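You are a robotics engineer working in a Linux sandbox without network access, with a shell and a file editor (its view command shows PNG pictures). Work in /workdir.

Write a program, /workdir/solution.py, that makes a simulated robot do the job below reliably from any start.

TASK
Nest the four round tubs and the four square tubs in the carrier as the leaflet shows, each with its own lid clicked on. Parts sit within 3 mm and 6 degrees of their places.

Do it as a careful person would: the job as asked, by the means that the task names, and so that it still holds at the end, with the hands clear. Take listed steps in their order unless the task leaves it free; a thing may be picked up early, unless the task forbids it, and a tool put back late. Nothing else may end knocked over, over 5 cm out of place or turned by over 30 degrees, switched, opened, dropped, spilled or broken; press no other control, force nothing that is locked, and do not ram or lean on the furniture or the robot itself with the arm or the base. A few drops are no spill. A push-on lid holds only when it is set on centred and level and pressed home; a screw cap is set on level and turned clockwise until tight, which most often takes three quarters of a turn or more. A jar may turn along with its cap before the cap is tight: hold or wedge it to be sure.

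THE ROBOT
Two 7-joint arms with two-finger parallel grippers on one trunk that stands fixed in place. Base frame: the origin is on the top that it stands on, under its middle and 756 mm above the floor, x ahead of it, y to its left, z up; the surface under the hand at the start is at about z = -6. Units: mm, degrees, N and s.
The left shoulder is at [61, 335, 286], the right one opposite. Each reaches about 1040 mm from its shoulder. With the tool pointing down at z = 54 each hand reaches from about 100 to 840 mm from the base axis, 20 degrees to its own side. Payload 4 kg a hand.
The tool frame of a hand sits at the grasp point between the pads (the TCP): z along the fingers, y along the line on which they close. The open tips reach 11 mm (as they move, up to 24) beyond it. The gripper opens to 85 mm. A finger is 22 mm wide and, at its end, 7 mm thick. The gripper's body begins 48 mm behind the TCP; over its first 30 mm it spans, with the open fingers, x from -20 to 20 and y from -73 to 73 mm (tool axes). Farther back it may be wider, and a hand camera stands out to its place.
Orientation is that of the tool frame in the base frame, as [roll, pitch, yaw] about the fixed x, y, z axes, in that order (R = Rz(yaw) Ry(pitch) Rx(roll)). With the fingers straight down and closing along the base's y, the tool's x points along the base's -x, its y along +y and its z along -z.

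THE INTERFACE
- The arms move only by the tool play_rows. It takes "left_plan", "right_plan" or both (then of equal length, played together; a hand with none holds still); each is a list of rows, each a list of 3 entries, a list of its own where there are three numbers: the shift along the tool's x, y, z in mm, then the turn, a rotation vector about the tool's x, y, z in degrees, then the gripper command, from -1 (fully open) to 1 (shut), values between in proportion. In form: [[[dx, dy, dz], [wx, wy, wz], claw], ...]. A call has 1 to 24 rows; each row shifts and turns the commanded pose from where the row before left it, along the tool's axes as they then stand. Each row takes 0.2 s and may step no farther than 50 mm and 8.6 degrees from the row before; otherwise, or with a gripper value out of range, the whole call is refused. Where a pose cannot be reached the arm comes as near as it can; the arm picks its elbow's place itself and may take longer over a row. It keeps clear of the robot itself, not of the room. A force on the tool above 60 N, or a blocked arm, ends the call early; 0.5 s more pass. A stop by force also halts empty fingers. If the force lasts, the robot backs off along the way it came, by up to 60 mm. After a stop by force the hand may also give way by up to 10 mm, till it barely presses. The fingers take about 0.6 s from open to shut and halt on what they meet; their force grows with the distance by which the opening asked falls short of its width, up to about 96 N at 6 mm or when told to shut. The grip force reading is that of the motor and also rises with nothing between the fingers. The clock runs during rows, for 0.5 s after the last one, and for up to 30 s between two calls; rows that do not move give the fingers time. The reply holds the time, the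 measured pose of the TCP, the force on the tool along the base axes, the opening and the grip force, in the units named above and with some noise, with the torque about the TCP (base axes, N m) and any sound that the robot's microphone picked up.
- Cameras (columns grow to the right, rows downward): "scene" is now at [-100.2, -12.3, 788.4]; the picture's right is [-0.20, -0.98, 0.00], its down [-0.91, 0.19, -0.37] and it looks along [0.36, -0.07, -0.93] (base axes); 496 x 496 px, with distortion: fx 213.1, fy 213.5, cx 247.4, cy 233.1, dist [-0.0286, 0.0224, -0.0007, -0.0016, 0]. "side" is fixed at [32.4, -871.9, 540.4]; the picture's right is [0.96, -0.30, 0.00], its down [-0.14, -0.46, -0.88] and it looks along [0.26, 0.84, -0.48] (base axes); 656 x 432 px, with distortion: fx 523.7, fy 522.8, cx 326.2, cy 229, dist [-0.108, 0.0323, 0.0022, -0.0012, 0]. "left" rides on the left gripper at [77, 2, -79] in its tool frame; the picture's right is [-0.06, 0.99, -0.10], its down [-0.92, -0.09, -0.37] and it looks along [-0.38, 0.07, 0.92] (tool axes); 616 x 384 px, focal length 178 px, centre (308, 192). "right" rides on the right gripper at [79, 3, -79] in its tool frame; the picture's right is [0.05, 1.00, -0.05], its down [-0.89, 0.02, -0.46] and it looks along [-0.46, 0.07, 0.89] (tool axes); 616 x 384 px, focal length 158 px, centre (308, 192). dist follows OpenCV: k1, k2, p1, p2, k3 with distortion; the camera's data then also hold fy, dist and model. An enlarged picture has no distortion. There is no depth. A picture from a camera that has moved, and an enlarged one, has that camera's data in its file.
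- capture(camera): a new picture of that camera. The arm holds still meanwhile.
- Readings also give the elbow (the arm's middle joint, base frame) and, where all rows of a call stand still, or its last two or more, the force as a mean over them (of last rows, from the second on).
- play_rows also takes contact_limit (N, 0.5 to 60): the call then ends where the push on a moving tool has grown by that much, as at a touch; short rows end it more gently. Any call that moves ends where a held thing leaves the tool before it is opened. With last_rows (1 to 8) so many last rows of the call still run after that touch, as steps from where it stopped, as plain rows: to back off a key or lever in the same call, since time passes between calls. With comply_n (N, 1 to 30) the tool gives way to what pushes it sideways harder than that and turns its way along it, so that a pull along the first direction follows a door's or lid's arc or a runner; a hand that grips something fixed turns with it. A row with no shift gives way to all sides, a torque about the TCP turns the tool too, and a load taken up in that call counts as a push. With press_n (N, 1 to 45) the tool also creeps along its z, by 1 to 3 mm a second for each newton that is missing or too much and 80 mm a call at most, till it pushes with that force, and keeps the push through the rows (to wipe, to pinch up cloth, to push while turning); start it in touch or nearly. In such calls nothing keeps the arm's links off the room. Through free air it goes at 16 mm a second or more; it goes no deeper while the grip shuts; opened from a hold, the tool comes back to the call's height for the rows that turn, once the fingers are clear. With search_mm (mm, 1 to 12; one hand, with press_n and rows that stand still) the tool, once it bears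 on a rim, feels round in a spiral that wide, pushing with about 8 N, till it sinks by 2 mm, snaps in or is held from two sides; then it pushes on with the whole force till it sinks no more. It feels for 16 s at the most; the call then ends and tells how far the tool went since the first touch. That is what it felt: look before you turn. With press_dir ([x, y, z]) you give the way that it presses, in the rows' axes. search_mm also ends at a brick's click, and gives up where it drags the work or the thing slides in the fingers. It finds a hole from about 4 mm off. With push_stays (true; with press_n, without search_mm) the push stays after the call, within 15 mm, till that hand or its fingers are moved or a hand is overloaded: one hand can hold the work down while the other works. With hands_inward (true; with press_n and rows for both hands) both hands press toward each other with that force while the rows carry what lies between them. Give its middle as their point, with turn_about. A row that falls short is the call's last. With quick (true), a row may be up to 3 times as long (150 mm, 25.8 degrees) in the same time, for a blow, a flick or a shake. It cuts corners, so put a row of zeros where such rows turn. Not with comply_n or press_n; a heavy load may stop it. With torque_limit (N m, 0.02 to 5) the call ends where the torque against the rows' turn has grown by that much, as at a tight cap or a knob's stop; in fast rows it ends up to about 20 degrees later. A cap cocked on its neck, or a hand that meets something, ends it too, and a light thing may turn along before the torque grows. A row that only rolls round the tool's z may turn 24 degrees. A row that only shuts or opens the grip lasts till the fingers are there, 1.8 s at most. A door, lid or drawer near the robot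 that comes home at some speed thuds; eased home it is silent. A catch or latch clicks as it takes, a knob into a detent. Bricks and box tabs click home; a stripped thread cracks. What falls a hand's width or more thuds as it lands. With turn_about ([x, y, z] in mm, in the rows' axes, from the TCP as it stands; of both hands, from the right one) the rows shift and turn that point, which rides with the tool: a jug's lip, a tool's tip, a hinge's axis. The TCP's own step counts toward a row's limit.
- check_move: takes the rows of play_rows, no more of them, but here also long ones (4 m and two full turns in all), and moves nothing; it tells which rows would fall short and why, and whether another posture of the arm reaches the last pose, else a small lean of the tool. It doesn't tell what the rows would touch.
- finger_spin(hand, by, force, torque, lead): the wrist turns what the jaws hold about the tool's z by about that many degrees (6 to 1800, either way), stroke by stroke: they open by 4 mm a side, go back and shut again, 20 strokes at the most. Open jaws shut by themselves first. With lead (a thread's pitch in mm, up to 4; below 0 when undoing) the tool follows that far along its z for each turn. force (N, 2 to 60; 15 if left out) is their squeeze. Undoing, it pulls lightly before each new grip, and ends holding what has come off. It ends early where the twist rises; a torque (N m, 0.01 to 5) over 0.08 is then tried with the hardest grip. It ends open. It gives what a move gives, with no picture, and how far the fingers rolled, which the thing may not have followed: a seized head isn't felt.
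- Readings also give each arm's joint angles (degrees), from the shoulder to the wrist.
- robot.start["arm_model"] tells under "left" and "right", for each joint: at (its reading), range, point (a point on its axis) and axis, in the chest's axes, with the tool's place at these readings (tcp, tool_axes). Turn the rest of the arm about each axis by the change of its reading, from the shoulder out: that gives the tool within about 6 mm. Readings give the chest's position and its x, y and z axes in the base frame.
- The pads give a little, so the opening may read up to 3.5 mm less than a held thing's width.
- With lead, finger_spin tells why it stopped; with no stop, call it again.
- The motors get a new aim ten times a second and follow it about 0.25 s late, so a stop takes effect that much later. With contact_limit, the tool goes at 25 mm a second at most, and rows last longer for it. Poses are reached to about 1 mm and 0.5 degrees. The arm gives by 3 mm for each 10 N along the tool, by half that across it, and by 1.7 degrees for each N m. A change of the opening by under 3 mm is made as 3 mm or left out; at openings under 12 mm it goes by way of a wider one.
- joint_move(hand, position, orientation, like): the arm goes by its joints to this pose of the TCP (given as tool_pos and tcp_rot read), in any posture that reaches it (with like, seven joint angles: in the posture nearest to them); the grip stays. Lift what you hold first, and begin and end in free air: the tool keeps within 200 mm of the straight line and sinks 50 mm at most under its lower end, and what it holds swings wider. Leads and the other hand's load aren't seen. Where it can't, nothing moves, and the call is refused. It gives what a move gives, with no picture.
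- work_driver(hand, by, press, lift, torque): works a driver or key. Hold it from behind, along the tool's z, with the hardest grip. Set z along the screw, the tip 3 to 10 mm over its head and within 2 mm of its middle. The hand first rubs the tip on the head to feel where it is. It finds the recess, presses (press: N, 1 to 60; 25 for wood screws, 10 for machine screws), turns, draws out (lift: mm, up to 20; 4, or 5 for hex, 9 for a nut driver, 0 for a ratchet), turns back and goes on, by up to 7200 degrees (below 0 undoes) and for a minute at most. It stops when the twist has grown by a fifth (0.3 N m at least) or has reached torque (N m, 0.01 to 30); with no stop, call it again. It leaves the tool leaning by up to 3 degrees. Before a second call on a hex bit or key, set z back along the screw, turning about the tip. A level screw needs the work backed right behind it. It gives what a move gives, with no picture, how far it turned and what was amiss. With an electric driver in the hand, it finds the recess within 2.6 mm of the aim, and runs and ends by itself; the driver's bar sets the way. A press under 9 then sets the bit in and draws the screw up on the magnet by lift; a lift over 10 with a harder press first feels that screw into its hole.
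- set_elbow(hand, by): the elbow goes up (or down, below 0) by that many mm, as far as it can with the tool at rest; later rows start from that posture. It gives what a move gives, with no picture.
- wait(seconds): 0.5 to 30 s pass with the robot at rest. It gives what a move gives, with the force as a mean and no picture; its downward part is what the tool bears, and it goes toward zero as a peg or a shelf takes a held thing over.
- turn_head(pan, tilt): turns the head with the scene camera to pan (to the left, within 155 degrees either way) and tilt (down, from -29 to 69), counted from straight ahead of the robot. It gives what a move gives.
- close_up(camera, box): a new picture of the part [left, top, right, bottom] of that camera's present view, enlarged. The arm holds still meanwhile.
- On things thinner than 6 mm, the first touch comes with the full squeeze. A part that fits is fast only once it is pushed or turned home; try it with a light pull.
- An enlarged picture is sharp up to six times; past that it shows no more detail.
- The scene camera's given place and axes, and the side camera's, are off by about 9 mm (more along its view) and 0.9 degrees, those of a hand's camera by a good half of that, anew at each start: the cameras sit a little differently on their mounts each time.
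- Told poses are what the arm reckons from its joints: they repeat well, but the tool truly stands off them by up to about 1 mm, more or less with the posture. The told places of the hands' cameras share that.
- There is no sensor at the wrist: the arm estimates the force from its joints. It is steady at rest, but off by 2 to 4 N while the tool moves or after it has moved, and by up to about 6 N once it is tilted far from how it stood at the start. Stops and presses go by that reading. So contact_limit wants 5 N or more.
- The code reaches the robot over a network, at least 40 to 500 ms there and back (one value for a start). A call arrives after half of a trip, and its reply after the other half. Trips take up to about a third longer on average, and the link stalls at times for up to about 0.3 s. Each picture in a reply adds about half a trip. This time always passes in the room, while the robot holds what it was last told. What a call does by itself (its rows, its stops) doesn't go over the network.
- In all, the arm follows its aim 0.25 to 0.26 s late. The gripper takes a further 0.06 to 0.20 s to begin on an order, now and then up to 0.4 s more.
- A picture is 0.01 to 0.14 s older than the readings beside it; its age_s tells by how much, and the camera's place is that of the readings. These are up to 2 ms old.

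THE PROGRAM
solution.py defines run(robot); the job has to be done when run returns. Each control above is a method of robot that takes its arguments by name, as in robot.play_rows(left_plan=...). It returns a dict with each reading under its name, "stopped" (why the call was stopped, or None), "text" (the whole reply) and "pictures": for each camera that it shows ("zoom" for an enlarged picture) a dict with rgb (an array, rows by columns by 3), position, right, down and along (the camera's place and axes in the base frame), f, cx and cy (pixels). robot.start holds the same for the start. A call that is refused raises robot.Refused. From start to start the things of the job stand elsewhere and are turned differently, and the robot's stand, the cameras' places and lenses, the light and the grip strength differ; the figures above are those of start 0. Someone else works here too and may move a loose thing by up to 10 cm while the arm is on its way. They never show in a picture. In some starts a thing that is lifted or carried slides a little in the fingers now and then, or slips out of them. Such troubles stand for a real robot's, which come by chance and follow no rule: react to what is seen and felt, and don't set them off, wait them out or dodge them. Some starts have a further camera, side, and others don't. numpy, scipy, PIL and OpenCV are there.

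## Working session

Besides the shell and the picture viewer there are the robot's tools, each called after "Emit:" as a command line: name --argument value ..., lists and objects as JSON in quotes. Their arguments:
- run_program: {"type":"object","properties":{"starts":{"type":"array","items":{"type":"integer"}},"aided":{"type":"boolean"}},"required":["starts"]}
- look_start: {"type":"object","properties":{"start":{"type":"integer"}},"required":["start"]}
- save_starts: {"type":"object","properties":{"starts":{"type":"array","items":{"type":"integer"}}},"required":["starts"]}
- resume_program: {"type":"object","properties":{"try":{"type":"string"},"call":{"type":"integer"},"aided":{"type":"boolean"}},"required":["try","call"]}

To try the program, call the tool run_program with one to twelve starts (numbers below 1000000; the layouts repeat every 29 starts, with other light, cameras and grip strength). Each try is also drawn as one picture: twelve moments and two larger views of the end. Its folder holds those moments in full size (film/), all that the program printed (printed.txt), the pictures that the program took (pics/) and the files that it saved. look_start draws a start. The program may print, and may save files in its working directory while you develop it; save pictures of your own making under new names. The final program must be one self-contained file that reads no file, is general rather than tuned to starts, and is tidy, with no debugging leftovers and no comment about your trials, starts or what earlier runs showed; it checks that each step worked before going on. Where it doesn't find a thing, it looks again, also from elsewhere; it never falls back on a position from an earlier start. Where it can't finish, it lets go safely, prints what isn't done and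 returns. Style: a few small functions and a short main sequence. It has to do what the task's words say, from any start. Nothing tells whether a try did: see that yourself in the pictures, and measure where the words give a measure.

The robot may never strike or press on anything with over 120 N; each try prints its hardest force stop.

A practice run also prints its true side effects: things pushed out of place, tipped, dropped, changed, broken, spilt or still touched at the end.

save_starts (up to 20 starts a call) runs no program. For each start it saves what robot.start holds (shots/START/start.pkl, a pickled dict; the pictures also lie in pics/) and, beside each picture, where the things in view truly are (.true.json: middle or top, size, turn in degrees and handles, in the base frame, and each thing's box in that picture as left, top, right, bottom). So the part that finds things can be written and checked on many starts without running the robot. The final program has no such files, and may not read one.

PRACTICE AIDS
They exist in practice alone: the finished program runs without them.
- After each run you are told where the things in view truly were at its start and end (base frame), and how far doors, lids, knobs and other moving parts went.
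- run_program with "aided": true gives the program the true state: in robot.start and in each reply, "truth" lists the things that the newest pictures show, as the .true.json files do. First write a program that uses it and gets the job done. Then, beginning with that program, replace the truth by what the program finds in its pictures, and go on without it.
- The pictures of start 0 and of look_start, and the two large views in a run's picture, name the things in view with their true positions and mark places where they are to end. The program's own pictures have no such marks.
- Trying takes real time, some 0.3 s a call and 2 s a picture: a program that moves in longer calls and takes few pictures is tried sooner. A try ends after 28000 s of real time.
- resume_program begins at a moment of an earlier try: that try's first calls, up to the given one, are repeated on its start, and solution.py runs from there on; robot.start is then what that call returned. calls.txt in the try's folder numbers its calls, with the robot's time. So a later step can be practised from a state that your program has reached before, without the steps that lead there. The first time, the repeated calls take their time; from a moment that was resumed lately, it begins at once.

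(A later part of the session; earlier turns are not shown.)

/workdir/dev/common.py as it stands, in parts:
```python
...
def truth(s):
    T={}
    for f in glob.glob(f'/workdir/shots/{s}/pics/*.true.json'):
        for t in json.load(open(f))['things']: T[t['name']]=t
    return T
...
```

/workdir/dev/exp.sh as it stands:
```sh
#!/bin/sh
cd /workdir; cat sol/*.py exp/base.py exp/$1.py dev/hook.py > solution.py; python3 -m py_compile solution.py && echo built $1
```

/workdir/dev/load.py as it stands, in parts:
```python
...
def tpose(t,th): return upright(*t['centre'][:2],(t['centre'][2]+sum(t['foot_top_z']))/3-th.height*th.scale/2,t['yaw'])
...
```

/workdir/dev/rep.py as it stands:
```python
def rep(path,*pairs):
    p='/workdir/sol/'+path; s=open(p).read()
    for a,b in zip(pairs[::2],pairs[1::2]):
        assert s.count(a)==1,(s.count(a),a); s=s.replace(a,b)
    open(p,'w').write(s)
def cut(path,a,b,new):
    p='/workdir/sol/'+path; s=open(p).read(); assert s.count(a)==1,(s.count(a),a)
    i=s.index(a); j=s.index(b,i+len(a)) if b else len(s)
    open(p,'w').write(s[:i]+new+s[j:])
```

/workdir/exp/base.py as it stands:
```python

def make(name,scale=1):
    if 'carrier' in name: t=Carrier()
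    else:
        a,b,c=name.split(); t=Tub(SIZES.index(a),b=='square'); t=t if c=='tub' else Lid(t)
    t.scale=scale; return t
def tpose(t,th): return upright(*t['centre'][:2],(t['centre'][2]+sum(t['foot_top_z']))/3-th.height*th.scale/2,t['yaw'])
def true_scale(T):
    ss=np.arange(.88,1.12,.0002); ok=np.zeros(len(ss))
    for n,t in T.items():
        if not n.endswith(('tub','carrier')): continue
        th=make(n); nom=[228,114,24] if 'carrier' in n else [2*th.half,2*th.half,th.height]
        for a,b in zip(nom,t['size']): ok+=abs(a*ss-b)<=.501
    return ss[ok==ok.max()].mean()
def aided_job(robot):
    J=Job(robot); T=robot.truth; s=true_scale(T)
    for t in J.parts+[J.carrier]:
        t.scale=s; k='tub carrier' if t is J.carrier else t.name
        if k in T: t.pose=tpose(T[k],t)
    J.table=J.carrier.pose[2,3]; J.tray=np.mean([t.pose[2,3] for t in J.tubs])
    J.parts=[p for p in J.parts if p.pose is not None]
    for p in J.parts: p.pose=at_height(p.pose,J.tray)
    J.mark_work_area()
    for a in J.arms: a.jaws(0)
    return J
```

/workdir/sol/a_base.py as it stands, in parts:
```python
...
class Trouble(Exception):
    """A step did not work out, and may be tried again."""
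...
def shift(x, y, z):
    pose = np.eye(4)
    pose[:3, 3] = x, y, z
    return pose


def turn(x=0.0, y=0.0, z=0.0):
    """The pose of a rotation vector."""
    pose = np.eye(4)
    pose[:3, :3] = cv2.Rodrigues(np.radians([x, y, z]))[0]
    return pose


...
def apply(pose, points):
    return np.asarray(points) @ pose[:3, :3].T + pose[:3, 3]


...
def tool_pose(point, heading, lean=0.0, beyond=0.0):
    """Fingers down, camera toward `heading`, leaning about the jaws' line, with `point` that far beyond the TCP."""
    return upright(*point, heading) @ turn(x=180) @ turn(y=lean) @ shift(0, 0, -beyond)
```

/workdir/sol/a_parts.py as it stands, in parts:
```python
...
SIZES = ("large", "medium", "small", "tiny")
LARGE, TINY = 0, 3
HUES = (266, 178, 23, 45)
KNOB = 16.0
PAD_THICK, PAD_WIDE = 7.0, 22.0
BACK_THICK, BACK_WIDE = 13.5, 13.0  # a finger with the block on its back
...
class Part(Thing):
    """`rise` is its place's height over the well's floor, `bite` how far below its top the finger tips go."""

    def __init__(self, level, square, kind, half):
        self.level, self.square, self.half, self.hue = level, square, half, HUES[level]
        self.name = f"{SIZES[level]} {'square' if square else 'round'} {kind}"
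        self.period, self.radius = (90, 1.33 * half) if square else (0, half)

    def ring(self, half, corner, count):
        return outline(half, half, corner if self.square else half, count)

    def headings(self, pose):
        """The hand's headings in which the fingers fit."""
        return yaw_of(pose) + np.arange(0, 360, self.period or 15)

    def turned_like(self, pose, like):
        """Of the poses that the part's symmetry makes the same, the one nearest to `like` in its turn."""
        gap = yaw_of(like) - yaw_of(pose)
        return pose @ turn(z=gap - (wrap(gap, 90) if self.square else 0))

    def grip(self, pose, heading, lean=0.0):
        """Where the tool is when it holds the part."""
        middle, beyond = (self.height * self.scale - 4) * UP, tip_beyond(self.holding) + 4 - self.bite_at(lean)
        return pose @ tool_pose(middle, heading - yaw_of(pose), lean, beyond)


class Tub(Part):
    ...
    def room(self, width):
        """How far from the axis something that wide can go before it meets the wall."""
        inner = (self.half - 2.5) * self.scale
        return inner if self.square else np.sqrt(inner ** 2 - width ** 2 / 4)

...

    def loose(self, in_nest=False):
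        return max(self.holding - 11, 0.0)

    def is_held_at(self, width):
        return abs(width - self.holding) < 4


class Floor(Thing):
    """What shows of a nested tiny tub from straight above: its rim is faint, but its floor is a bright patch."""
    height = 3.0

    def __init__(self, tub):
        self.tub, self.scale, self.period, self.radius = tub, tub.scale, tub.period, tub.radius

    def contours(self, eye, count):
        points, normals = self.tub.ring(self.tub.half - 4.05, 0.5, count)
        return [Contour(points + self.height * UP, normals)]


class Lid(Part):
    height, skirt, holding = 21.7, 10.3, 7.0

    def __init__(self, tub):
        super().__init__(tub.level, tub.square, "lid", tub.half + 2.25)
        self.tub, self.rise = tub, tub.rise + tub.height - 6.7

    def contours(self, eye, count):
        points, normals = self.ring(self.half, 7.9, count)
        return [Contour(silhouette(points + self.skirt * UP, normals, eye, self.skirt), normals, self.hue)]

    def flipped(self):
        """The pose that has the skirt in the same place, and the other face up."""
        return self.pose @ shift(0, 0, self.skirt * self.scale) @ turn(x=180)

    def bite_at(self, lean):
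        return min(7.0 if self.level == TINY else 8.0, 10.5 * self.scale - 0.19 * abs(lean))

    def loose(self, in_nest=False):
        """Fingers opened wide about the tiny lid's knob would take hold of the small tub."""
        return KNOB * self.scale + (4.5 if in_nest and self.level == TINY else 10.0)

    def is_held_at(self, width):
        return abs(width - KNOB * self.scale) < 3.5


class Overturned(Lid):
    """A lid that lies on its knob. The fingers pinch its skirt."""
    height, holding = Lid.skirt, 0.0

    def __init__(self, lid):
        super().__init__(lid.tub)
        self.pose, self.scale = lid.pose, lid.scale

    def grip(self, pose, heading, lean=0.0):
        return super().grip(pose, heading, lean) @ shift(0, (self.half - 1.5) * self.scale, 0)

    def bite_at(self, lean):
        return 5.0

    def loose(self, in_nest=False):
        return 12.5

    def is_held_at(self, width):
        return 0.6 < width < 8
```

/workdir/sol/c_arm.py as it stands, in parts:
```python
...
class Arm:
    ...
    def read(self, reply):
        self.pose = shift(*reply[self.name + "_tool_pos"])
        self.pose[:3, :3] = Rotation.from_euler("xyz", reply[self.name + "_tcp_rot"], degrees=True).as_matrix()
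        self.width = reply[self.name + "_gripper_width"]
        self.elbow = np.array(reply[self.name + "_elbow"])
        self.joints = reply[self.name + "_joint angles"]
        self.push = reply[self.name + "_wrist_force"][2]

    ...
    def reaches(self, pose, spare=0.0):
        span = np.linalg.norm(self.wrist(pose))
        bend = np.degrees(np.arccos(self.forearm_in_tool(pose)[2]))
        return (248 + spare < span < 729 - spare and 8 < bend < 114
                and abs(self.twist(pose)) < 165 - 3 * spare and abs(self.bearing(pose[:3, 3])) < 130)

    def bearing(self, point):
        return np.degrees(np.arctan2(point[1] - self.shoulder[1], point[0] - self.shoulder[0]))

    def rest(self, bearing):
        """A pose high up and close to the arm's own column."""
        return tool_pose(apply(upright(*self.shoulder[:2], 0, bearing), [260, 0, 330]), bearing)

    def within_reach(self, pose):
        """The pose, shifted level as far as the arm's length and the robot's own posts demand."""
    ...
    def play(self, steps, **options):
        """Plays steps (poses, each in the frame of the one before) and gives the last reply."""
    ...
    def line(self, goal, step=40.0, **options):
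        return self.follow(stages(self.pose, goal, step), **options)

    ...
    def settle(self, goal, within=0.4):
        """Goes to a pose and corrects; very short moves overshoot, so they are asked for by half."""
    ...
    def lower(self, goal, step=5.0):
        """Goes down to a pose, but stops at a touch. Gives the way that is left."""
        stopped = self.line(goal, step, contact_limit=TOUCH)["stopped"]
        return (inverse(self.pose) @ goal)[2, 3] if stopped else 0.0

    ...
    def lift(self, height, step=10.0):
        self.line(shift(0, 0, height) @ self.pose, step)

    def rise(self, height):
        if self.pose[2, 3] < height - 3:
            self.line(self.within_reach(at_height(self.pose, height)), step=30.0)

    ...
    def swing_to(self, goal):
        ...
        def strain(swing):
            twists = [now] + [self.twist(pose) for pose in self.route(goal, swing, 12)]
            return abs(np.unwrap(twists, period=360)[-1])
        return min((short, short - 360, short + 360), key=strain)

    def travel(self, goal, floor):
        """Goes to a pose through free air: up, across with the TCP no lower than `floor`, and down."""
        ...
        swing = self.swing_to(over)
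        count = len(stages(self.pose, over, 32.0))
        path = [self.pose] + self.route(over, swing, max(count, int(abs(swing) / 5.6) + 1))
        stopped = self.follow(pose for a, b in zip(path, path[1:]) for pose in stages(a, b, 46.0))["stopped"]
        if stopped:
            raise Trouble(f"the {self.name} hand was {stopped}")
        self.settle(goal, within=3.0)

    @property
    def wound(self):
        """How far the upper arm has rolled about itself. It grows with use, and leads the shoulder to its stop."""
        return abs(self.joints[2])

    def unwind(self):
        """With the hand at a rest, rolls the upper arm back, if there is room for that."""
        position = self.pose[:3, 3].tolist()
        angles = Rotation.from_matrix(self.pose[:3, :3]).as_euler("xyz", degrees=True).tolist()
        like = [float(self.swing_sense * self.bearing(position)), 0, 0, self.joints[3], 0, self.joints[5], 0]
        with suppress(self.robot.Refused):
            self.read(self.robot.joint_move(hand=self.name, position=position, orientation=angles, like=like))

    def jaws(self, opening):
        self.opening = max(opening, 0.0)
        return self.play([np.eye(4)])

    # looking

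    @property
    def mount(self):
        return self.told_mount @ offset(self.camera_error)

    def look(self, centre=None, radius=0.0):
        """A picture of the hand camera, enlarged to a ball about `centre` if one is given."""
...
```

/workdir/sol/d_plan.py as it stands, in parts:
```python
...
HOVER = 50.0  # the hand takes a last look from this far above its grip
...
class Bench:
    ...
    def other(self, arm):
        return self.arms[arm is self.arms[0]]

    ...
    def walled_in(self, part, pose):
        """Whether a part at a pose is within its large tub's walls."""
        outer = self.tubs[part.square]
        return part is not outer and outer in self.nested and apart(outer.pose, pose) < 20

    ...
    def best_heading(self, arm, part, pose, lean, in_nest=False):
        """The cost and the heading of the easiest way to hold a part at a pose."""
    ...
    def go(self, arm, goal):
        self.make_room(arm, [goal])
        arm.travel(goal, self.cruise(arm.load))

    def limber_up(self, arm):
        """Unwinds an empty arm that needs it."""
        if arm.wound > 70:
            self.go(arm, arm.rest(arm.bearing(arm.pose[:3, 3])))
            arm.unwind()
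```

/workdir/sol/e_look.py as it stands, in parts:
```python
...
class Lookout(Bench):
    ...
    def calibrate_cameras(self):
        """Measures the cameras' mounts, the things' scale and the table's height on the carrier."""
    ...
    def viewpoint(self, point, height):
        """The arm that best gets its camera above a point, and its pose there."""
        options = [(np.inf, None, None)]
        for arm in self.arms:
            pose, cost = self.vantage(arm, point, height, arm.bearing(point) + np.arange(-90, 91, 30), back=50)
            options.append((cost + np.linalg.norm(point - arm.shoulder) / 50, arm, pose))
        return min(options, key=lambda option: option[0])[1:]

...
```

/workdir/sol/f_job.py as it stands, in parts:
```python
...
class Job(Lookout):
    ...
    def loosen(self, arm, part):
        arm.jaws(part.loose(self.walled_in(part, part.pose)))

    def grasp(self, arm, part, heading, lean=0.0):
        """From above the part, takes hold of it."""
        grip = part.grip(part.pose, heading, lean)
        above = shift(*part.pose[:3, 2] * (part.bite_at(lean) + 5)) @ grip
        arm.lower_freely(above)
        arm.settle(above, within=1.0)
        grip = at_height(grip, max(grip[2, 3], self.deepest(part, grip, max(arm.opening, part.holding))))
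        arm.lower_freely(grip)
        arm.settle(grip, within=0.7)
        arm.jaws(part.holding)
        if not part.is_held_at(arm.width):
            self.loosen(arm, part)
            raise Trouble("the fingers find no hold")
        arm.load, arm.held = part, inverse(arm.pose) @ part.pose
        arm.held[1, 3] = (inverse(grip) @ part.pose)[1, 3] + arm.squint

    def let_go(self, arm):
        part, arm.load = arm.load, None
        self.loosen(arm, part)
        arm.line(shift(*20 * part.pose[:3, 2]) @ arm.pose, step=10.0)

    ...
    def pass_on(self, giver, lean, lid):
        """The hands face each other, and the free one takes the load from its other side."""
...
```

Emit:
run_program --starts '[22,14]' --aided true

```text
start 22: the program crashed; ended at 111 s after 53 calls; force stops 0; side effects: none; picture: runs/019_start22/film.png
truly, at the start (base frame, mm): tub carrier middle [338.0, 202.0, 10.0], turned 32.0 degrees; tiny round tub middle [376.0, 658.0, 32.0], turned -15.0 degrees; small round tub middle [261.0, 427.0, 42.0], turned -151.0 degrees; medium round tub middle [263.0, -14.0, 51.0], turned 1.0 degrees; large round tub middle [450.0, 410.0, 60.0], turned 40.0 degrees; tiny square tub middle [259.0, -239.0, 32.0], turned 151.0 degrees; small square tub middle [154.0, -43.0, 42.0], turned 58.0 degrees; medium square tub middle [357.0, 449.0, 51.0], turned -30.0 degrees; large square tub middle [365.0, -56.0, 60.0], turned -38.0 degrees; tiny round lid middle [251.0, 648.0, 30.0], turned -90.0 degrees; small round lid middle [180.0, -119.0, 30.0], turned 68.0 degrees; medium round lid middle [356.0, 545.0, 30.0], turned 174.0 degrees; large round lid middle [385.0, -164.0, 30.0], turned 37.0 degrees; tiny square lid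 middle [154.0, -199.0, 30.0], turned 107.0 degrees; small square lid middle [275.0, 519.0, 30.0], turned -83.0 degrees; medium square lid middle [269.0, -134.0, 30.0], turned 22.0 degrees
truly, at the end (base frame, mm): tub carrier middle [338.0, 202.0, 10.0], turned 32.0 degrees; tiny round tub middle [376.0, 658.0, 32.0], turned -15.0 degrees; small round tub middle [261.0, 427.0, 42.0], turned -151.0 degrees; medium round tub middle [263.0, -14.0, 51.0], turned 1.0 degrees; large round tub middle [450.0, 410.0, 60.0], turned 40.0 degrees; tiny square tub middle [259.0, -239.0, 32.0], turned 151.0 degrees; small square tub middle [154.0, -43.0, 42.0], turned 58.0 degrees; medium square tub middle [357.0, 449.0, 51.0], turned -30.0 degrees; large square tub middle [365.0, -56.0, 60.0], turned -38.0 degrees; tiny round lid middle [251.0, 648.0, 30.0], turned -90.0 degrees; small round lid middle [180.0, -119.0, 30.0], turned 68.0 degrees; medium round lid middle [356.0, 545.0, 30.0], turned 174.0 degrees; large round lid middle [385.0, -164.0, 30.0], turned 37.0 degrees; tiny square lid middle [484.0, 139.0, 9.0], turned 94.0 degrees; small square lid middle [275.0, 519.0, 30.0], turned -83.0 degrees; medium square lid middle [269.0, -134.0, 30.0], turned 22.0 degrees
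locked (upper arm on something outside); the commanded pose is now the measured one

During handling of the above exception, another exception occurred:

Traceback (most recent call last):
  File "solution.py", line 1554, in run
    try: _run(_R)
         ~~~~^^^^
  File "solution.py", line 1504, in run
    for a in J.arms: a.load=None; a.jaws(30); a.line(a.pose@shift(0,0,-50)); a.travel(a.rest(0),200)
                                                                             ~~~~~~~~^^^^^^^^^^^^^^^
  File "solution.py", line 723, in travel
    raise Trouble(f"the {self.name} hand was {stopped}")
<run_path>.Trouble: the right hand was stopped in row 2 (right hand): the arm was blocked; the commanded pose is now the measured one

END 284.8z17 349.8z-57 189.4z14 377.3z-41 255.7z12 312.8z-26 492.1z8 476.6z-10 287.5z17a20 219.8z14a28 382.6z-41a-10 357.7z12a26 308.1z-26a-25 486.2z8a29 135.7z-31a-28
real 108 cpu 0 pics 3
Traceback (most recent call last):
  File "solution.py", line 1496, in run
    arm.lift(15); b=Overturned(lid); J.pass_on(arm,0,b); o=J.other(arm); print('  pinch w',o.width)
                                     ~~~~~~~~~^^^^^^^^^
  File "solution.py", line 1368, in pass_on
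    taker.travel(lid.grip(lid.pose, 0) @ shift(0, 0, -HOVER), self.cruise())
    ~~~~~~~~~~~~^^^^^^^^^^^^^^^^^^^^^^^^^^^^^^^^^^^^^^^^^^^^^^^^^^^^^^^^^^^^
  File "solution.py", line 723, in travel
    raise Trouble(f"the {self.name} hand was {stopped}")
<run_path>.Trouble: the right hand was stopped in row 19 (right hand): the arm was blocked (upper arm on something outside); the commanded pose is now the measured one

During handling of the above exception, another exception occurred:

Traceback (most recent call last):
  File "solution.py", line 1554, in run
    try: _run(_R)
         ~~~~^^^^
  File "solution.py", line 1504, in run
    for a in J.arms: a.load=None; a.jaws(30); a.line(a.pose@shift(0,0,-50)); a.travel(a.rest(0),200)
                                                                             ~~~~~~~~^^^^^^^^^^^^^^^
  File "solution.py", line 723, in travel
    raise Trouble(f"the {self.name} hand was {stopped}")
<run_path>.Trouble: the right hand was stopped in row 2 (right hand): the arm was blocked; the commanded pose is now the measured one

start 14: the program crashed; ended at 146 s after 85 calls; force stops 0; side effects: none; picture: runs/019_start14/film.png
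truly, at the start (base frame, mm): tub carrier middle [284.0, 139.0, 11.0], turned -23.0 degrees; tiny round tub middle [359.0, 11.0, 32.0], turned -112.0 degrees; small round tub middle [202.0, -172.0, 41.0], turned 179.0 degrees; medium round tub middle [339.0, -178.0, 50.0], turned -52.0 degrees; large round tub middle [433.0, -176.0, 59.0], turned -150.0 degrees; tiny square tub middle [397.0, 374.0, 32.0], turned -109.0 degrees; small square tub middle [325.0, 589.0, 41.0], turned -83.0 degrees; medium square tub middle [412.0, 573.0, 50.0], turned -69.0 degrees; large square tub middle [538.0, 543.0, 59.0], turned 31.0 degrees; tiny round lid middle [338.0, 398.0, 30.0], turned -117.0 degrees; small round lid middle [203.0, -100.0, 30.0], turned -4.0 degrees; medium round lid middle [398.0, 455.0, 30.0], turned 140.0 degrees; large round lid middle [525.0, 405.0, 30.0], turned -101.0 degrees; tiny square lid middle [236.0, -19.0, 30.0], turned -22.0 degrees; small square lid middle [319.0, 503.0, 30.0], turned -41.0 degrees; medium square lid middle [302.0, -74.0, 30.0], turned -95.0 degrees
truly, at the end (base frame, mm): tub carrier middle [284.0, 139.0, 11.0], turned -23.0 degrees; tiny round tub middle [359.0, 11.0, 32.0], turned -112.0 degrees; small round tub middle [202.0, -172.0, 41.0], turned 179.0 degrees; medium round tub middle [339.0, -178.0, 50.0], turned -52.0 degrees; large round tub middle [433.0, -176.0, 59.0], turned -150.0 degrees; tiny square tub middle [397.0, 374.0, 32.0], turned -109.0 degrees; small square tub middle [325.0, 589.0, 41.0], turned -83.0 degrees; medium square tub middle [412.0, 573.0, 50.0], turned -69.0 degrees; large square tub middle [538.0, 543.0, 59.0], turned 31.0 degrees; tiny round lid middle [338.0, 398.0, 30.0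], turned -117.0 degrees; small round lid middle [203.0, -100.0, 30.0], turned -4.0 degrees; medium round lid middle [398.0, 455.0, 30.0], turned 140.0 degrees; large round lid middle [525.0, 405.0, 30.0], turned -101.0 degrees; tiny square lid middle [238.0, -16.0, 30.0], turned -22.0 degrees; small square lid middle [319.0, 503.0, 30.0], turned -41.0 degrees; medium square lid middle [302.0, -74.0, 30.0], turned -95.0 degrees
ry: _run(_R)
         ~~~~^^^^
  File "solution.py", line 1504, in run
    for a in J.arms: a.load=None; a.jaws(30); a.line(a.pose@shift(0,0,-50)); a.travel(a.rest(0),200)
                                                                             ~~~~~~~~^^^^^^^^^^^^^^^
  File "solution.py", line 724, in travel
    self.settle(goal, within=3.0)
    ~~~~~~~~~~~^^^^^^^^^^^^^^^^^^
  File "solution.py", line 649, in settle
    raise Trouble(f"the {self.name} hand does not get to its place")
<run_path>.Trouble: the right hand does not get to its place

END 390.2z15 380.0z-56 353.7z13 337.3z-41 333.6z10 261.9z-26 194.1z7 259.5z-11 471.7z15a-36 461.7z13a44 194.6z-41a18 471.0z10a30 385.2z-26a-18 263.8z7a4 164.5z-11
real 154 cpu 0 pics 5
Traceback (most recent call last):
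  File "solution.py", line 1498, in run
    drop(J,o,[home]); o,h=take(J,b); o.lift(15)
                          ~~~~^^^^^
  File "solution.py", line 1478, in take
    J.loosen(arm,p); J.go(arm,shift(0,0,HOVER)@p.grip(p.pose,h)); arm.look(p.top,p.radius+25); J.grasp(arm,p,h); print(p.name,arm.name,'w',arm.width); return arm,h
                     ~~~~^^^^^^^^^^^^^^^^^^^^^^^^^^^^^^^^^^^^^^^
  File "solution.py", line 925, in go
    arm.travel(goal, self.cruise(arm.load))
    ~~~~~~~~~~^^^^^^^^^^^^^^^^^^^^^^^^^^^^^
  File "solution.py", line 724, in travel
    self.settle(goal, within=3.0)
    ~~~~~~~~~~~^^^^^^^^^^^^^^^^^^
  File "solution.py", line 649, in settle
    raise Trouble(f"the {self.name} hand does not get to its place")
<run_path>.Trouble: the right hand does not get to its place

During handling of the above exception, another exception occurred:

Traceback (most recent call last):
  File "solution.py", line 1554, in run
    try: _run(_R)
         ~~~~^^^^
  File "solution.py", line 1504, in run
    for a in J.arms: a.load=None; a.jaws(30); a.line(a.pose@shift(0,0,-50)); a.travel(a.rest(0),200)
                                                                             ~~~~~~~~^^^^^^^^^^^^^^^
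  File "solution.py", line 724, in travel
    self.settle(goal, within=3.0)
    ~~~~~~~~~~~^^^^^^^^^^^^^^^^^^
  File "solution.py", line 649, in settle
    raise Trouble(f"the {self.name} hand does not get to its place")
<run_path>.Trouble: the right hand does not get to its place
```

```bash
cd /workdir; for r in 22 14; do grep -v "^  File\|^    \|Trace\|^$" runs/019_start$r/printed.txt | head -12 | cut -c1-150; sed -E 's/ F\[[^]]*\]//; s/<go//; s/line<//' runs/019_start$r/moves.txt | awk '$1>=28 && $1<=68' | grep -v "settle<grasp" | cut -d' ' -f1,3- | sed -E 's/\(\[[^)]*\)//' | cut -c1-215 | head -$((r==22?12:36)); done
```

```text
tiny square lid left w 15.1
  release 1.0 16.0 16.0 15.1
  release 1.5 16.0 16.0 15.1
  release 2.0 17.2 17.2 15.1
  release 2.5 18.1 18.1 15.1
  release 3.0 18.1 18.1 14.7
! 38 r ['travel', 'pass_on'] ight hand): the arm was blocked (upper arm on something outside); the commanded pose is now the measured one']
  TROUBLE the right hand was stopped in row 19 (right hand): the arm was blocked (upper arm on something outside); the commanded pose is now the measu
! 39 l [] ['heard: thud', 'hardest press of base, trunk or arm so far: 45 N', 'stops so far: 1']
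! 40 l ['line'] ['hardest press of base, trunk or arm so far: 45 N', 'stops so far: 1']
! 41 l ['travel'] ['hardest press of base, trunk or arm so far: 45 N', 'stops so far: 1']
<run_path>.Trouble: the right hand was stopped in row 19 (right hand): the arm was blocked (upper arm on something outside); the commanded pose is now
28 l jaws [153.6,-198.7,58.0] [179.9,0,17.1] w15.1 ez578 q 79/46/-2/86/2/48/-98  
29 l jaws [153.5,-198.7,57.9] [179.9,0,17.1] w18.1 ez578 q 79/46/-2/86/2/48/-98  
30 l  [153.5,-198.7,58.0] [179.9,0,17.1] w18.1 ez578 q 79/46/-2/86/2/48/-98  
31 l jaws [153.6,-198.7,58.0] [179.9,0,17.1] w14.7 ez578 q 79/46/-2/86/2/48/-98  
32 l lift [153.7,-199,73.1] [179.9,0,17.1] w14.7 ez584 q 79/45/-2/85/2/50/-98  
33 l rise<travel<pass_on [153.7,-198.5,330.5] [179.9,0,17.1] w14.7 ez643 q 79/32/-2/59/1/89/-98  
34 l travel<pass_on [430.9,36.9,330.0] [90,0.1,-0.1] w14.7 ez621 q 2/37/6/121/-88/94/68  
35 r jaws<loosen<pass_on [190.6,-555,330.1] [180,-0.2,-60.0] w12.8 ez704 q -61/-7/-0/108/0/78/0  
36 r travel<pass_on [254.3,-425.9,330.4] [-155.8,-0.2,51.9] w12.8 ez704 q -42/6/-12/101/-2/97/82  
37 r travel<pass_on [355.7,-221.6,331.0] [-118.4,-0.3,-131.6] w12.8 ez684 q 27/20/-56/122/58/100/121  
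38 r travel<pass_on [478.9,-109.4,331.8] [-98.1,-0.3,-37.8] w12.8 ez466 q -56/66/-92/142/175/33/160  ['the right upper arm leant on something,up to 45 N','hardest press of base,trunk or arm so far: 45 N','stops so f
39 l jaws [430.5,36.8,329.9] [90.2,0.1,-0.2] w30.0 ez622 q 2/37/6/121/-88/94/68  ['heard: thud','hardest press of base,trunk or arm so far: 45 N','stops so far: 1']
tiny square lid right w 14.7
  release 1.0 15.7 15.7 14.7
  release 1.5 16.8 16.8 14.7
  release 2.0 16.8 16.8 14.7
  release 2.5 17.6 17.6 14.7
  release 3.0 17.6 17.6 14.7
! 42 r ['travel', 'pass_on']  the arm can: row 16 (row 16: joint 5, 7 at its end (1 is at the shoulder); short by 2.0 mm and 3.0 degrees)']
! 43 r ['line', 'settle'] as the arm can: row 1 (row 1: joint 5, 7 at its end (1 is at the shoulder); short by 2.0 mm and 4.0 degrees)']
! 44 r ['line', 'settle'] as the arm can: row 1 (row 1: joint 5, 7 at its end (1 is at the shoulder); short by 1.0 mm and 4.0 degrees)']
! 45 r ['line', 'settle'] as the arm can: row 1 (row 1: joint 5, 7 at its end (1 is at the shoulder); short by 1.0 mm and 4.0 degrees)']
  pinch w 1.9
  held [235.3 -19.9  61.3] [237.0, -18.0, 60.0] 177
28 r lift [236,-18.9,72.3] [179.8,-0.2,68.1] w14.7 ez655 q 69/29/12/122/-11/30/19  
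29 r rise<travel<pass_on [236.2,-19.4,330.6] [179.8,-0.2,68.1] w14.7 ez704 q 72/6/13/96/-1/78/9  
30 r travel<pass_on [430.5,-37.7,329.1] [-89.9,0.3,-0.2] w14.7 ez616 q 11/38/20/122/-90/103/68  
31 l jaws<loosen<pass_on [417.4,625.7,311.0] [-180,0,-179.9] w12.8 ez674 q -22/22/27/80/-10/80/-131  
32 l rise<travel<pass_on [417,625.3,349.0] [-180,0,-179.9] w12.8 ez676 q -22/22/27/74/-10/87/-132  
33 l travel<pass_on [488.5,317.9,349.0] [127.8,0.2,74.9] w12.8 ez684 q 50/-20/50/132/-4/11/-67  
34 l travel<pass_on [430.1,68.9,348.7] [90.1,0.2,-0.1] w12.8 ez277 q 126/-92/77/122/22/25/-30  
35 l lower<feel_down<lower_freely<grasp<pass_on [429.4,29.2,348.2] [90.7,0.4,0.3] w12.8 ez301 q 132/-89/80/123/23/17/-31  
36 l lower<feel_down<lower_freely<grasp<pass_on [430.1,18.5,348.9] [90,0.3,0.2] w12.8 ez299 q 133/-89/80/122/23/16/-31  
37 l jaws<grasp<pass_on [430.3,18.6,349.0] [90,0.3,0.2] w1.9 ez299 q 133/-89/80/122/23/16/-31  
38 r jaws<loosen<let_go<pass_on [430.5,-37.8,329.2] [-90,-0.2,-0.1] w24.8 ez616 q 11/38/20/122/-90/103/69  
39 r let_go<pass_on [430.3,-57.6,329.5] [-90,-0.2,-0.1] w24.8 ez617 q 6/38/17/122/-87/102/69  
40 r travel<pass_on [393.7,-145.5,329.5] [-119.5,0,-117.1] w24.8 ez667 q 24/26/-66/119/-110/-100/-53  
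41 r travel<pass_on [341.9,-274.8,329.7] [-161.7,0.1,72.7] w24.8 ez687 q -41/18/-60/93/-175/-93/-127  
42 r travel<pass_on [323.5,-325.8,329.5] [-178,0.3,9.0] w24.8 ez703 q -120/8/-123/106/-175/-78/-175  ['right hand out of reach,approached as far as the arm can: row 16 (row 16: joint 5,7 at its end (1 is at the shou
43 r settle<travel<pass_on [322.6,-327.2,329.4] [-178,0.3,8.5] w24.8 ez703 q -121/8/-124/106/-175/-78/-176  ['right hand out of reach,approached as far as the arm can: row 1 (row 1: joint 5,7 at its end (1 is at the
44 r settle<travel<pass_on [322.1,-328.3,329.4] [-178,0.3,8.5] w24.8 ez703 q -122/8/-124/107/-175/-78/-175  ['right hand out of reach,approached as far as the arm can: row 1 (row 1: joint 5,7 at its end (1 is at the
45 r settle<travel<pass_on [321.5,-329.2,329.3] [-178.4,-0.2,8.1] w24.8 ez703 q -126/8/-128/107/-175/-78/-176  ['right hand out of reach,approached as far as the arm can: row 1 (row 1: joint 5,7 at its end (1 is at 
46 r settle<travel<pass_on [321.7,-330.2,329.2] [-178.4,-0.3,7.6] w24.8 ez703 q -126/8/-128/107/-175/-78/-176  ['right hand out of reach,approached as far as the arm can: row 1 (row 1: joint 5,7 at its end (1 is at 
47 r settle<travel<pass_on [321.1,-331.6,329.2] [-178.4,-0.2,7.6] w24.8 ez703 q -130/8/-131/107/-176/-78/-175  ['right hand out of reach,approached as far as the arm can: row 1 (row 1: joint 5,7 at its end (1 is at 
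48 r settle<travel<pass_on [321.5,-332.2,329.1] [-178.9,-0.3,7.1] w24.8 ez703 q -130/8/-131/107/-175/-78/-176  ['right hand out of reach,approached as far as the arm can: row 1 (row 1: joint 5,7 at its end (1 is at 
49 r settle<travel<pass_on [320.8,-333.7,329.4] [-178.9,-0.3,7.1] w24.8 ez703 q -130/8/-131/107/-175/-78/-176  ['right hand out of reach,approached as far as the arm can: row 1 (row 1: joint 5,7 at its end (1 is at 
50 l travel<pass_on [321.6,331.8,350.1] [-179.7,0.2,-0.1] w1.9 ez643 q 98/-33/58/106/27/93/-43  
51 l settle<travel<pass_on [320,329.2,329.1] [179.9,-0.4,-0.1] w1.9 ez641 q 97/-33/58/110/28/89/-44  
52 l travel<drop [217.8,-12.2,330.0] [179.8,0,-111.9] w1.9 ez699 q 99/10/41/93/-7/80/55  
53 l settle<travel<drop [217.5,-12.7,90.1] [-180,-0.2,-112.0] w1.9 ez648 q 88/30/32/118/-26/38/73  
55 l lower<drop [219.4,-11.1,59.3] [-179.9,-0.2,-112.0] w1.9 ez634 q 85/34/28/120/-29/33/76  
56 l jaws<loosen<let_go<drop [219.4,-10.8,59.2] [-180,-0.1,-111.9] w12.8 ez634 q 85/34/28/120/-29/33/76  
57 l let_go<drop [219,-10.5,79.4] [-180,-0.2,-112.0] w12.8 ez643 q 88/32/32/119/-28/37/75  
59 r jaws<loosen<take [320.8,-333.7,329.4] [-178.9,-0.3,6.6] w12.8 ez703 q -130/8/-131/107/-175/-78/-176  
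60 l rise<travel<make_room<take [218,-11,330.0] [-179.9,-0.3,-112.0] w12.8 ez699 q 100/10/42/93/-7/79/55  
61 l travel<make_room<take [320.6,330.1,331.4] [-179.8,-0.3,-0.2] w12.8 ez689 q 72/-17/55/110/14/81/-21  
62 l unwind<make_room<take [320.1,330,331.8] [-179.7,-0.3,0.0] w12.8 ez704 q -6/-7/-5/108/-0/78/1  
63 r travel<take [313.1,-296,329.5] [-179.3,0,15.0] w12.8 ez703 q -129/8/-138/108/-175/-78/-176  ['right hand out of reach,approached as far as the arm can: row 3 (row 3: joint 5,7 at its end (1 is at the shoulder);
64 r settle<travel<take [306.6,-267.4,305.0] [-179.4,-0.3,21.1] w12.8 ez704 q -122/8/-137/112/-175/-73/-176  ['right hand out of reach,approached as far as the arm can: row 2 (row 2: joint 5,7 at its end (1 is at th
65 r settle<travel<take [302.1,-246.8,286.7] [-179.8,0,26.1] w12.8 ez705 q -112/6/-131/114/-175/-70/-175  ['right hand out of reach,approached as far as the arm can: row 1 (row 1: joint 5,7 at its end (1 is at the s
```

```bash
cd /workdir && PYTHONPATH=dev python3 - <<'E'
from rep import *
cut('a_parts.py','''    @property
    def holding(self):''','''

class Floor''','''    @property
    def touching(self):
        """The opening at which the fingers' backs meet the wall."""
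        return 2 * (self.room(BACK_WIDE) - BACK_THICK) - 0.3

    @property
    def holding(self):
        return self.touching + 3.6

    @property
    def loose(self):
        return max(self.touching - 7.4, 0.0)

    def is_held_at(self, width):
        return width > self.touching - 2
''')
cut('a_parts.py','''    def loose(self, in_nest=False):
        """Fingers''','''    def is_held_at(self, width):
        return abs(width - KNOB''','')
rep('a_parts.py','''    height, skirt, holding = 21.7, 10.3, 7.0''','''    height, skirt = 21.7, 10.3
    holding, loose = 7.0, 26.0''','''    def loose(self, in_nest=False):
        return 12.5

''','','''    height, holding = Lid.skirt, 0.0''','''    height = Lid.skirt
    holding, loose = 0.0, 12.5''','''    """`rise` is its place's height over the well's floor, `bite` how far below its top the finger tips go."""''',
'''    """`rise` is its place's height over the well's floor; `holding` and `loose` are openings of the jaws."""''')
rep('f_job.py','''        arm.jaws(part.loose(self.walled_in(part, part.pose)))
''','''        """Frees the fingers from a part. Opened wide about the tiny lid's knob, they would hold the small tub."""
        if isinstance(part, Lid) and part.level == TINY and self.walled_in(part, part.pose):
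            arm.jaws(0.45 * KNOB * part.scale + 0.55 * self.tubs[2 * SMALL + part.square].touching)
        else:
            arm.jaws(part.loose)
''','arm.settle(above, within=1.0)','arm.settle(above, within=0.6)')
rep('a_base.py') 
import re
for f in ('a_base.py','a_parts.py'):
    p='/workdir/sol/'+f; s=open(p).read(); open(p,'w').write(s.replace('LARGE, TINY = 0, 3','LARGE, SMALL, TINY = 0, 2, 3'))
rep('c_arm.py','''            return abs(np.unwrap(twists, period=360)[-1])
''','''            return abs(np.unwrap(twists, period=360)[-1]) + abs(swing) / 100
''')
E
sed -i 's/if k<2:/if 0:/; s/^    spots=.*/    for a in J.arms: J.go(a,a.rest(0)); a.unwind()/' exp/flip1.py; dev/exp.sh flip1
```

```text
built flip1
```

Emit:
run_program --starts '[22,14]' --aided true

```text
start 22: the program ran to its end; ended at 446 s after 224 calls; force stops 0; side effects: the hand isn't clear of nest square medium lid; picture: runs/020_start22/film.png
truly, at the start (base frame, mm): tub carrier middle [338.0, 202.0, 10.0], turned 32.0 degrees; tiny round tub middle [376.0, 658.0, 32.0], turned -15.0 degrees; small round tub middle [261.0, 427.0, 42.0], turned -151.0 degrees; medium round tub middle [263.0, -14.0, 51.0], turned 1.0 degrees; large round tub middle [450.0, 410.0, 60.0], turned 40.0 degrees; tiny square tub middle [259.0, -239.0, 32.0], turned 151.0 degrees; small square tub middle [154.0, -43.0, 42.0], turned 58.0 degrees; medium square tub middle [357.0, 449.0, 51.0], turned -30.0 degrees; large square tub middle [365.0, -56.0, 60.0], turned -38.0 degrees; tiny round lid middle [251.0, 648.0, 30.0], turned -90.0 degrees; small round lid middle [180.0, -119.0, 30.0], turned 68.0 degrees; medium round lid middle [356.0, 545.0, 30.0], turned 174.0 degrees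; large round lid middle [385.0, -164.0, 30.0], turned 37.0 degrees; tiny square lid middle [154.0, -199.0, 30.0], turned 107.0 degrees; small square lid middle [275.0, 519.0, 30.0], turned -83.0 degrees; medium square lid middle [269.0, -134.0, 30.0], turned 22.0 degrees
truly, at the end (base frame, mm): tub carrier middle [338.0, 202.0, 10.0], turned 32.0 degrees; tiny round tub middle [376.0, 658.0, 32.0], turned -15.0 degrees; small round tub middle [261.0, 427.0, 42.0], turned -151.0 degrees; medium round tub middle [263.0, -14.0, 51.0], turned 1.0 degrees; large round tub middle [450.0, 410.0, 60.0], turned 40.0 degrees; tiny square tub middle [259.0, -239.0, 32.0], turned 151.0 degrees; small square tub middle [154.0, -43.0, 42.0], turned 58.0 degrees; medium square tub middle [357.0, 449.0, 51.0], turned -30.0 degrees; large square tub middle [365.0, -56.0, 60.0], turned -38.0 degrees; tiny round lid middle [251.0, 648.0, 30.0], turned -90.0 degrees; small round lid middle [180.0, -119.0, 30.0], turned 68.0 degrees; medium round lid middle [356.0, 545.0, 30.0], turned 174.0 degrees; large round lid middle [386.0, -165.0, 30.0], turned 23.0 degrees; tiny square lid middle [154.0, -199.0, 30.0], turned 107.0 degrees; small square lid middle [275.0, 519.0, 30.0], turned -83.0 degrees; medium square lid middle [270.0, -133.0, 30.0], turned -158.0 degrees
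tiny square lid left w 15.1
  pinch w 2.1
  held [ 154.8 -199.6   61.4] [154.0, -200.0, 61.0] 3
  down [154.0, -199.0, 30.0] 0
! 63 l ['travel', 'go'] ar as the arm can: row 2 (row 2: joint 1 at its end (1 is at the shoulder); short by 5.0 mm and 0.0 degrees)']
! 64 l ['line', 'settle'] r as the arm can: row 1 (row 1: joint 1 at its end (1 is at the shoulder); short by 30.0 mm and 1.0 degrees)']
! 65 l ['line', 'settle'] r as the arm can: row 1 (row 1: joint 1 at its end (1 is at the shoulder); short by 30.0 mm and 1.0 degrees)']
! 66 l ['line', 'settle'] r as the arm can: row 1 (row 1: joint 1 at its end (1 is at the shoulder); short by 30.0 mm and 1.0 degrees)']
  TROUBLE the left hand does not get to its place
large round lid left w 14.5
  pinch w 2.7
  held [ 384.1 -163.2   59.8] [385.0, -164.0, 60.0] 179
  down [386.0, -164.0, 30.0] 180
large round lid left w 3.1
  held [ 384.7 -164.6   60.5] [385.0, -166.0, 62.0] 1
  down [386.0, -165.0, 30.0] 0
medium square lid left w 14.7
  pinch w 2.1
  held [ 267.7 -133.3   59.7] [265.0, -136.0, 49.0] 161
  down [271.0, -133.0, 30.0] 180
medium square lid left w 2.1
  held [ 270.7 -134.2   61. ] [272.0, -134.0, 63.0] 3
  down [270.0, -133.0, 30.0] 0
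END 284.8z17 351.0z-57 189.4z14 377.3z-41 255.7z12 312.8z-26 492.1z8 476.6z-10 287.5z17a20 219.8z14a28 381.3z-41a-10 357.7z12a26 308.1z-26a-25 486.2z8a29 487.6z-10a-15
real 483 cpu 2 pics 17

start 14: the program ran to its end; ended at 409 s after 221 calls; force stops 0; side effects: nest square medium lid was dropped, not set down; picture: runs/020_start14/film.png
truly, at the start (base frame, mm): tub carrier middle [284.0, 139.0, 11.0], turned -23.0 degrees; tiny round tub middle [359.0, 11.0, 32.0], turned -112.0 degrees; small round tub middle [202.0, -172.0, 41.0], turned 179.0 degrees; medium round tub middle [339.0, -178.0, 50.0], turned -52.0 degrees; large round tub middle [433.0, -176.0, 59.0], turned -150.0 degrees; tiny square tub middle [397.0, 374.0, 32.0], turned -109.0 degrees; small square tub middle [325.0, 589.0, 41.0], turned -83.0 degrees; medium square tub middle [412.0, 573.0, 50.0], turned -69.0 degrees; large square tub middle [538.0, 543.0, 59.0], turned 31.0 degrees; tiny round lid middle [338.0, 398.0, 30.0], turned -117.0 degrees; small round lid middle [203.0, -100.0, 30.0], turned -4.0 degrees; medium round lid middle [398.0, 455.0, 30.0], turned 140.0 degrees; large round lid middle [525.0, 405.0, 30.0], turned -101.0 degrees; tiny square lid middle [236.0, -19.0, 30.0], turned -22.0 degrees; small square lid middle [319.0, 503.0, 30.0], turned -41.0 degrees; medium square lid middle [302.0, -74.0, 30.0], turned -95.0 degrees
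truly, at the end (base frame, mm): tub carrier middle [284.0, 139.0, 11.0], turned -23.0 degrees; tiny round tub middle [359.0, 11.0, 32.0], turned -112.0 degrees; small round tub middle [202.0, -172.0, 41.0], turned 179.0 degrees; medium round tub middle [339.0, -178.0, 50.0], turned -52.0 degrees; large round tub middle [433.0, -176.0, 59.0], turned -150.0 degrees; tiny square tub middle [397.0, 374.0, 32.0], turned -109.0 degrees; small square tub middle [325.0, 589.0, 41.0], turned -83.0 degrees; medium square tub middle [412.0, 573.0, 50.0], turned -69.0 degrees; large square tub middle [538.0, 543.0, 59.0], turned 31.0 degrees; tiny round lid middle [339.0, 398.0, 30.0], turned -117.0 degrees; small round lid middle [203.0, -100.0, 30.0], turned -4.0 degrees; medium round lid middle [398.0, 455.0, 30.0], turned 140.0 degrees; large round lid middle [526.0, 405.0, 30.0], turned -101.0 degrees; tiny square lid middle [239.0, -23.0, 30.0], turned 66.0 degrees; small square lid middle [319.0, 503.0, 30.0], turned -41.0 degrees; medium square lid middle [320.0, -74.0, 30.0], turned 65.0 degrees
tiny square lid right w 14.7
  pinch w 1.9
  held [237.1 -18.1  59.7] [238.0, -18.0, 60.0] 178
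  down [237.0, -19.0, 30.0] 180
tiny square lid right w 1.9
! 69 l ['line', 'settle'] ['stopped in row 7 (left hand): the held thing left the tool; the commanded pose is now the measured one']
  TROUBLE it slipped out of the fingers
tiny round lid left w 14.4
  pinch w 4.8
  held [336.2 399.   59.6] [337.0, 399.0, 59.0] 0
  down [339.0, 398.0, 30.0] 0
large round lid left w 14.4
  pinch w 2.9
  held [525.2 405.   61.2] [526.0, 405.0, 55.0] 0
  down [526.0, 405.0, 30.0] 0
medium square lid right w 14.7
  pinch w 1.9
  held [302.  -72.8  59.8] [302.0, -72.0, 57.0] 176
  down [303.0, -74.0, 30.0] 180
medium square lid left w 1.9
! 213 l ['line', 'rise'] d', 'stopped in row 10 (left hand): the held thing left the tool; the commanded pose is now the measured one']
  TROUBLE it slipped out of the fingers
END 390.2z15 380.7z-56 353.7z13 337.3z-41 333.6z10 261.9z-26 194.1z7 259.9z-11 471.7z15a-36 461.7z13a44 192.5z-41 471.0z10a30 385.2z-26a-18 263.8z7a4 169.7z-11
real 459 cpu 2 pics 16
```

```bash
cd /workdir; PYTHONPATH=dev python3 - <<'E'
from rep import *
cut('a_parts.py','''class Overturned(Lid):''',None,'''class Overturned(Lid):
    """A lid that lies on its knob. It is held by its skirt: from the outside or, if too wide for that, from within."""
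    height = Lid.skirt

    def __init__(self, lid):
        super().__init__(lid.tub)
        self.pose, self.scale = lid.pose, lid.scale
        self.across = 2 * self.half * self.scale
        self.holding, self.loose = self.across - 7, min(self.across + 12, 85)
        if self.level == LARGE:
            self.across = 2 * (self.tub.room(PAD_WIDE) + 2.7 - PAD_THICK)
            self.holding, self.loose = self.across + 4, self.across - 10

    def bite_at(self, lean):
        return 5.0 if self.level == LARGE else 10.0

    def is_held_at(self, width):
        return abs(width - self.across) < 4.5
''')
E
cat > exp/drop1.py <<'E'
def take(J,p):
    c,h,arm=min(((*J.best_heading(a,p,p.pose,0),a) for a in J.arms),key=lambda o:o[0]+np.linalg.norm(o[2].shoulder-p.top)/300)
    if c==np.inf: raise Trouble('out of reach')
    J.limber_up(arm)
    p.pose=p.turned_like(p.pose,turn(z=h))
    J.loosen(arm,p); J.go(arm,shift(0,0,HOVER)@p.grip(p.pose,h)); J.grasp(arm,p,h); arm.lift(15); return arm,h
def drop(J,arm,spots):
    p=arm.load; c,h,spot=min(((*J.best_heading(arm,p,s,0),s) for s in spots),key=lambda o:o[0])
    z=11.4*p.scale*isinstance(p,Overturned)
    J.go(arm,shift(0,0,30+z)@p.grip(spot,h)); arm.look(p.top,p.radius+25); print('  held',np.round(apply(p.pose,[0,0,-.5 if z else 10.85])-_R.truth[p.name]['centre'],1),_R.truth[p.name]['tilt'],'w',arm.width)
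    arm.lower(shift(0,0,z+.5)@p.grip(spot,h),2.0); J.let_go(arm)
def flip(J,lid):
    for a in J.arms: J.go(a,a.rest(0)); a.unwind()
    arm,h=take(J,lid); b=Overturned(lid); J.pass_on(arm,0,b); o=J.other(arm); print(lid.name,'skirt w',o.width,round(b.across,1))
    J.pass_on(o,0,lid); drop(J,arm,[J.spots[lid]])
def run(robot):
    J=aided_job(robot); P={p.name:p for p in J.parts}; rng=np.random.default_rng(int(abs(J.carrier.pose[0,3]))); tray=J.tray
    J.calibrate_cameras(); J.tray=tray
    for name in ('large round lid',rng.choice(['medium square lid','small square lid','medium round lid'])):
        try: flip(J,P[name])
        except Trouble as t:
            print('  TROUBLE',t); P.pop(name)
            for a in J.arms: a.load=None; a.jaws(50); a.line(a.pose@shift(0,0,-50)); a.travel(a.rest(0),200)
    for name,lid in P.items():
        if not name.endswith('lid'): continue
        out=[]
        try:
            for k in range(4 if lid.level==TINY else 2):
                arm,h=take(J,lid)
                while True:
                    o=rng.choice([q for q in J.parts if isinstance(q,Lid)]+[J.carrier]*3); at=o.top+rng.normal(0,25,3); at[2]=J.table+180
                    g=tool_pose(at,arm.bearing(at),rng.choice([0,-25,25,40]))
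                    if arm.reaches(g,10): break
                J.go(arm,g); arm.load=None; arm.jaws(30); arm.play([np.eye(4)]*5); arm.jaws(0)
                for hh in (270,155):
                    arm.look(); t=_R.truth[name]; c=np.array(t['centre']); arm,pose=J.viewpoint(c+(hh>200)*rng.normal(0,60,3),J.table+hh); J.go(arm,pose)
                    part=lid; arm.look(*((apply(pose,[50,0,220]),190) if hh>200 else (c,lid.radius+40)))
                J.go(arm,arm.within_reach(pose@shift(-35,45,0))); arm.look(c,lid.radius+40)
                t=_R.truth[name]; out.append(f"{_R.n}:z{t['centre'][2]-J.table:.0f}t{t['tilt']}")
                lid.pose=tpose(t,lid)
                if t['tilt']>3: break
        except Trouble as t:
            out.append(str(t)[:30]); arm.load=None; arm.rise(250)
        print(name,*out)
    _R.truth.clear()
E
dev/exp.sh drop1
```

```text
built drop1
```

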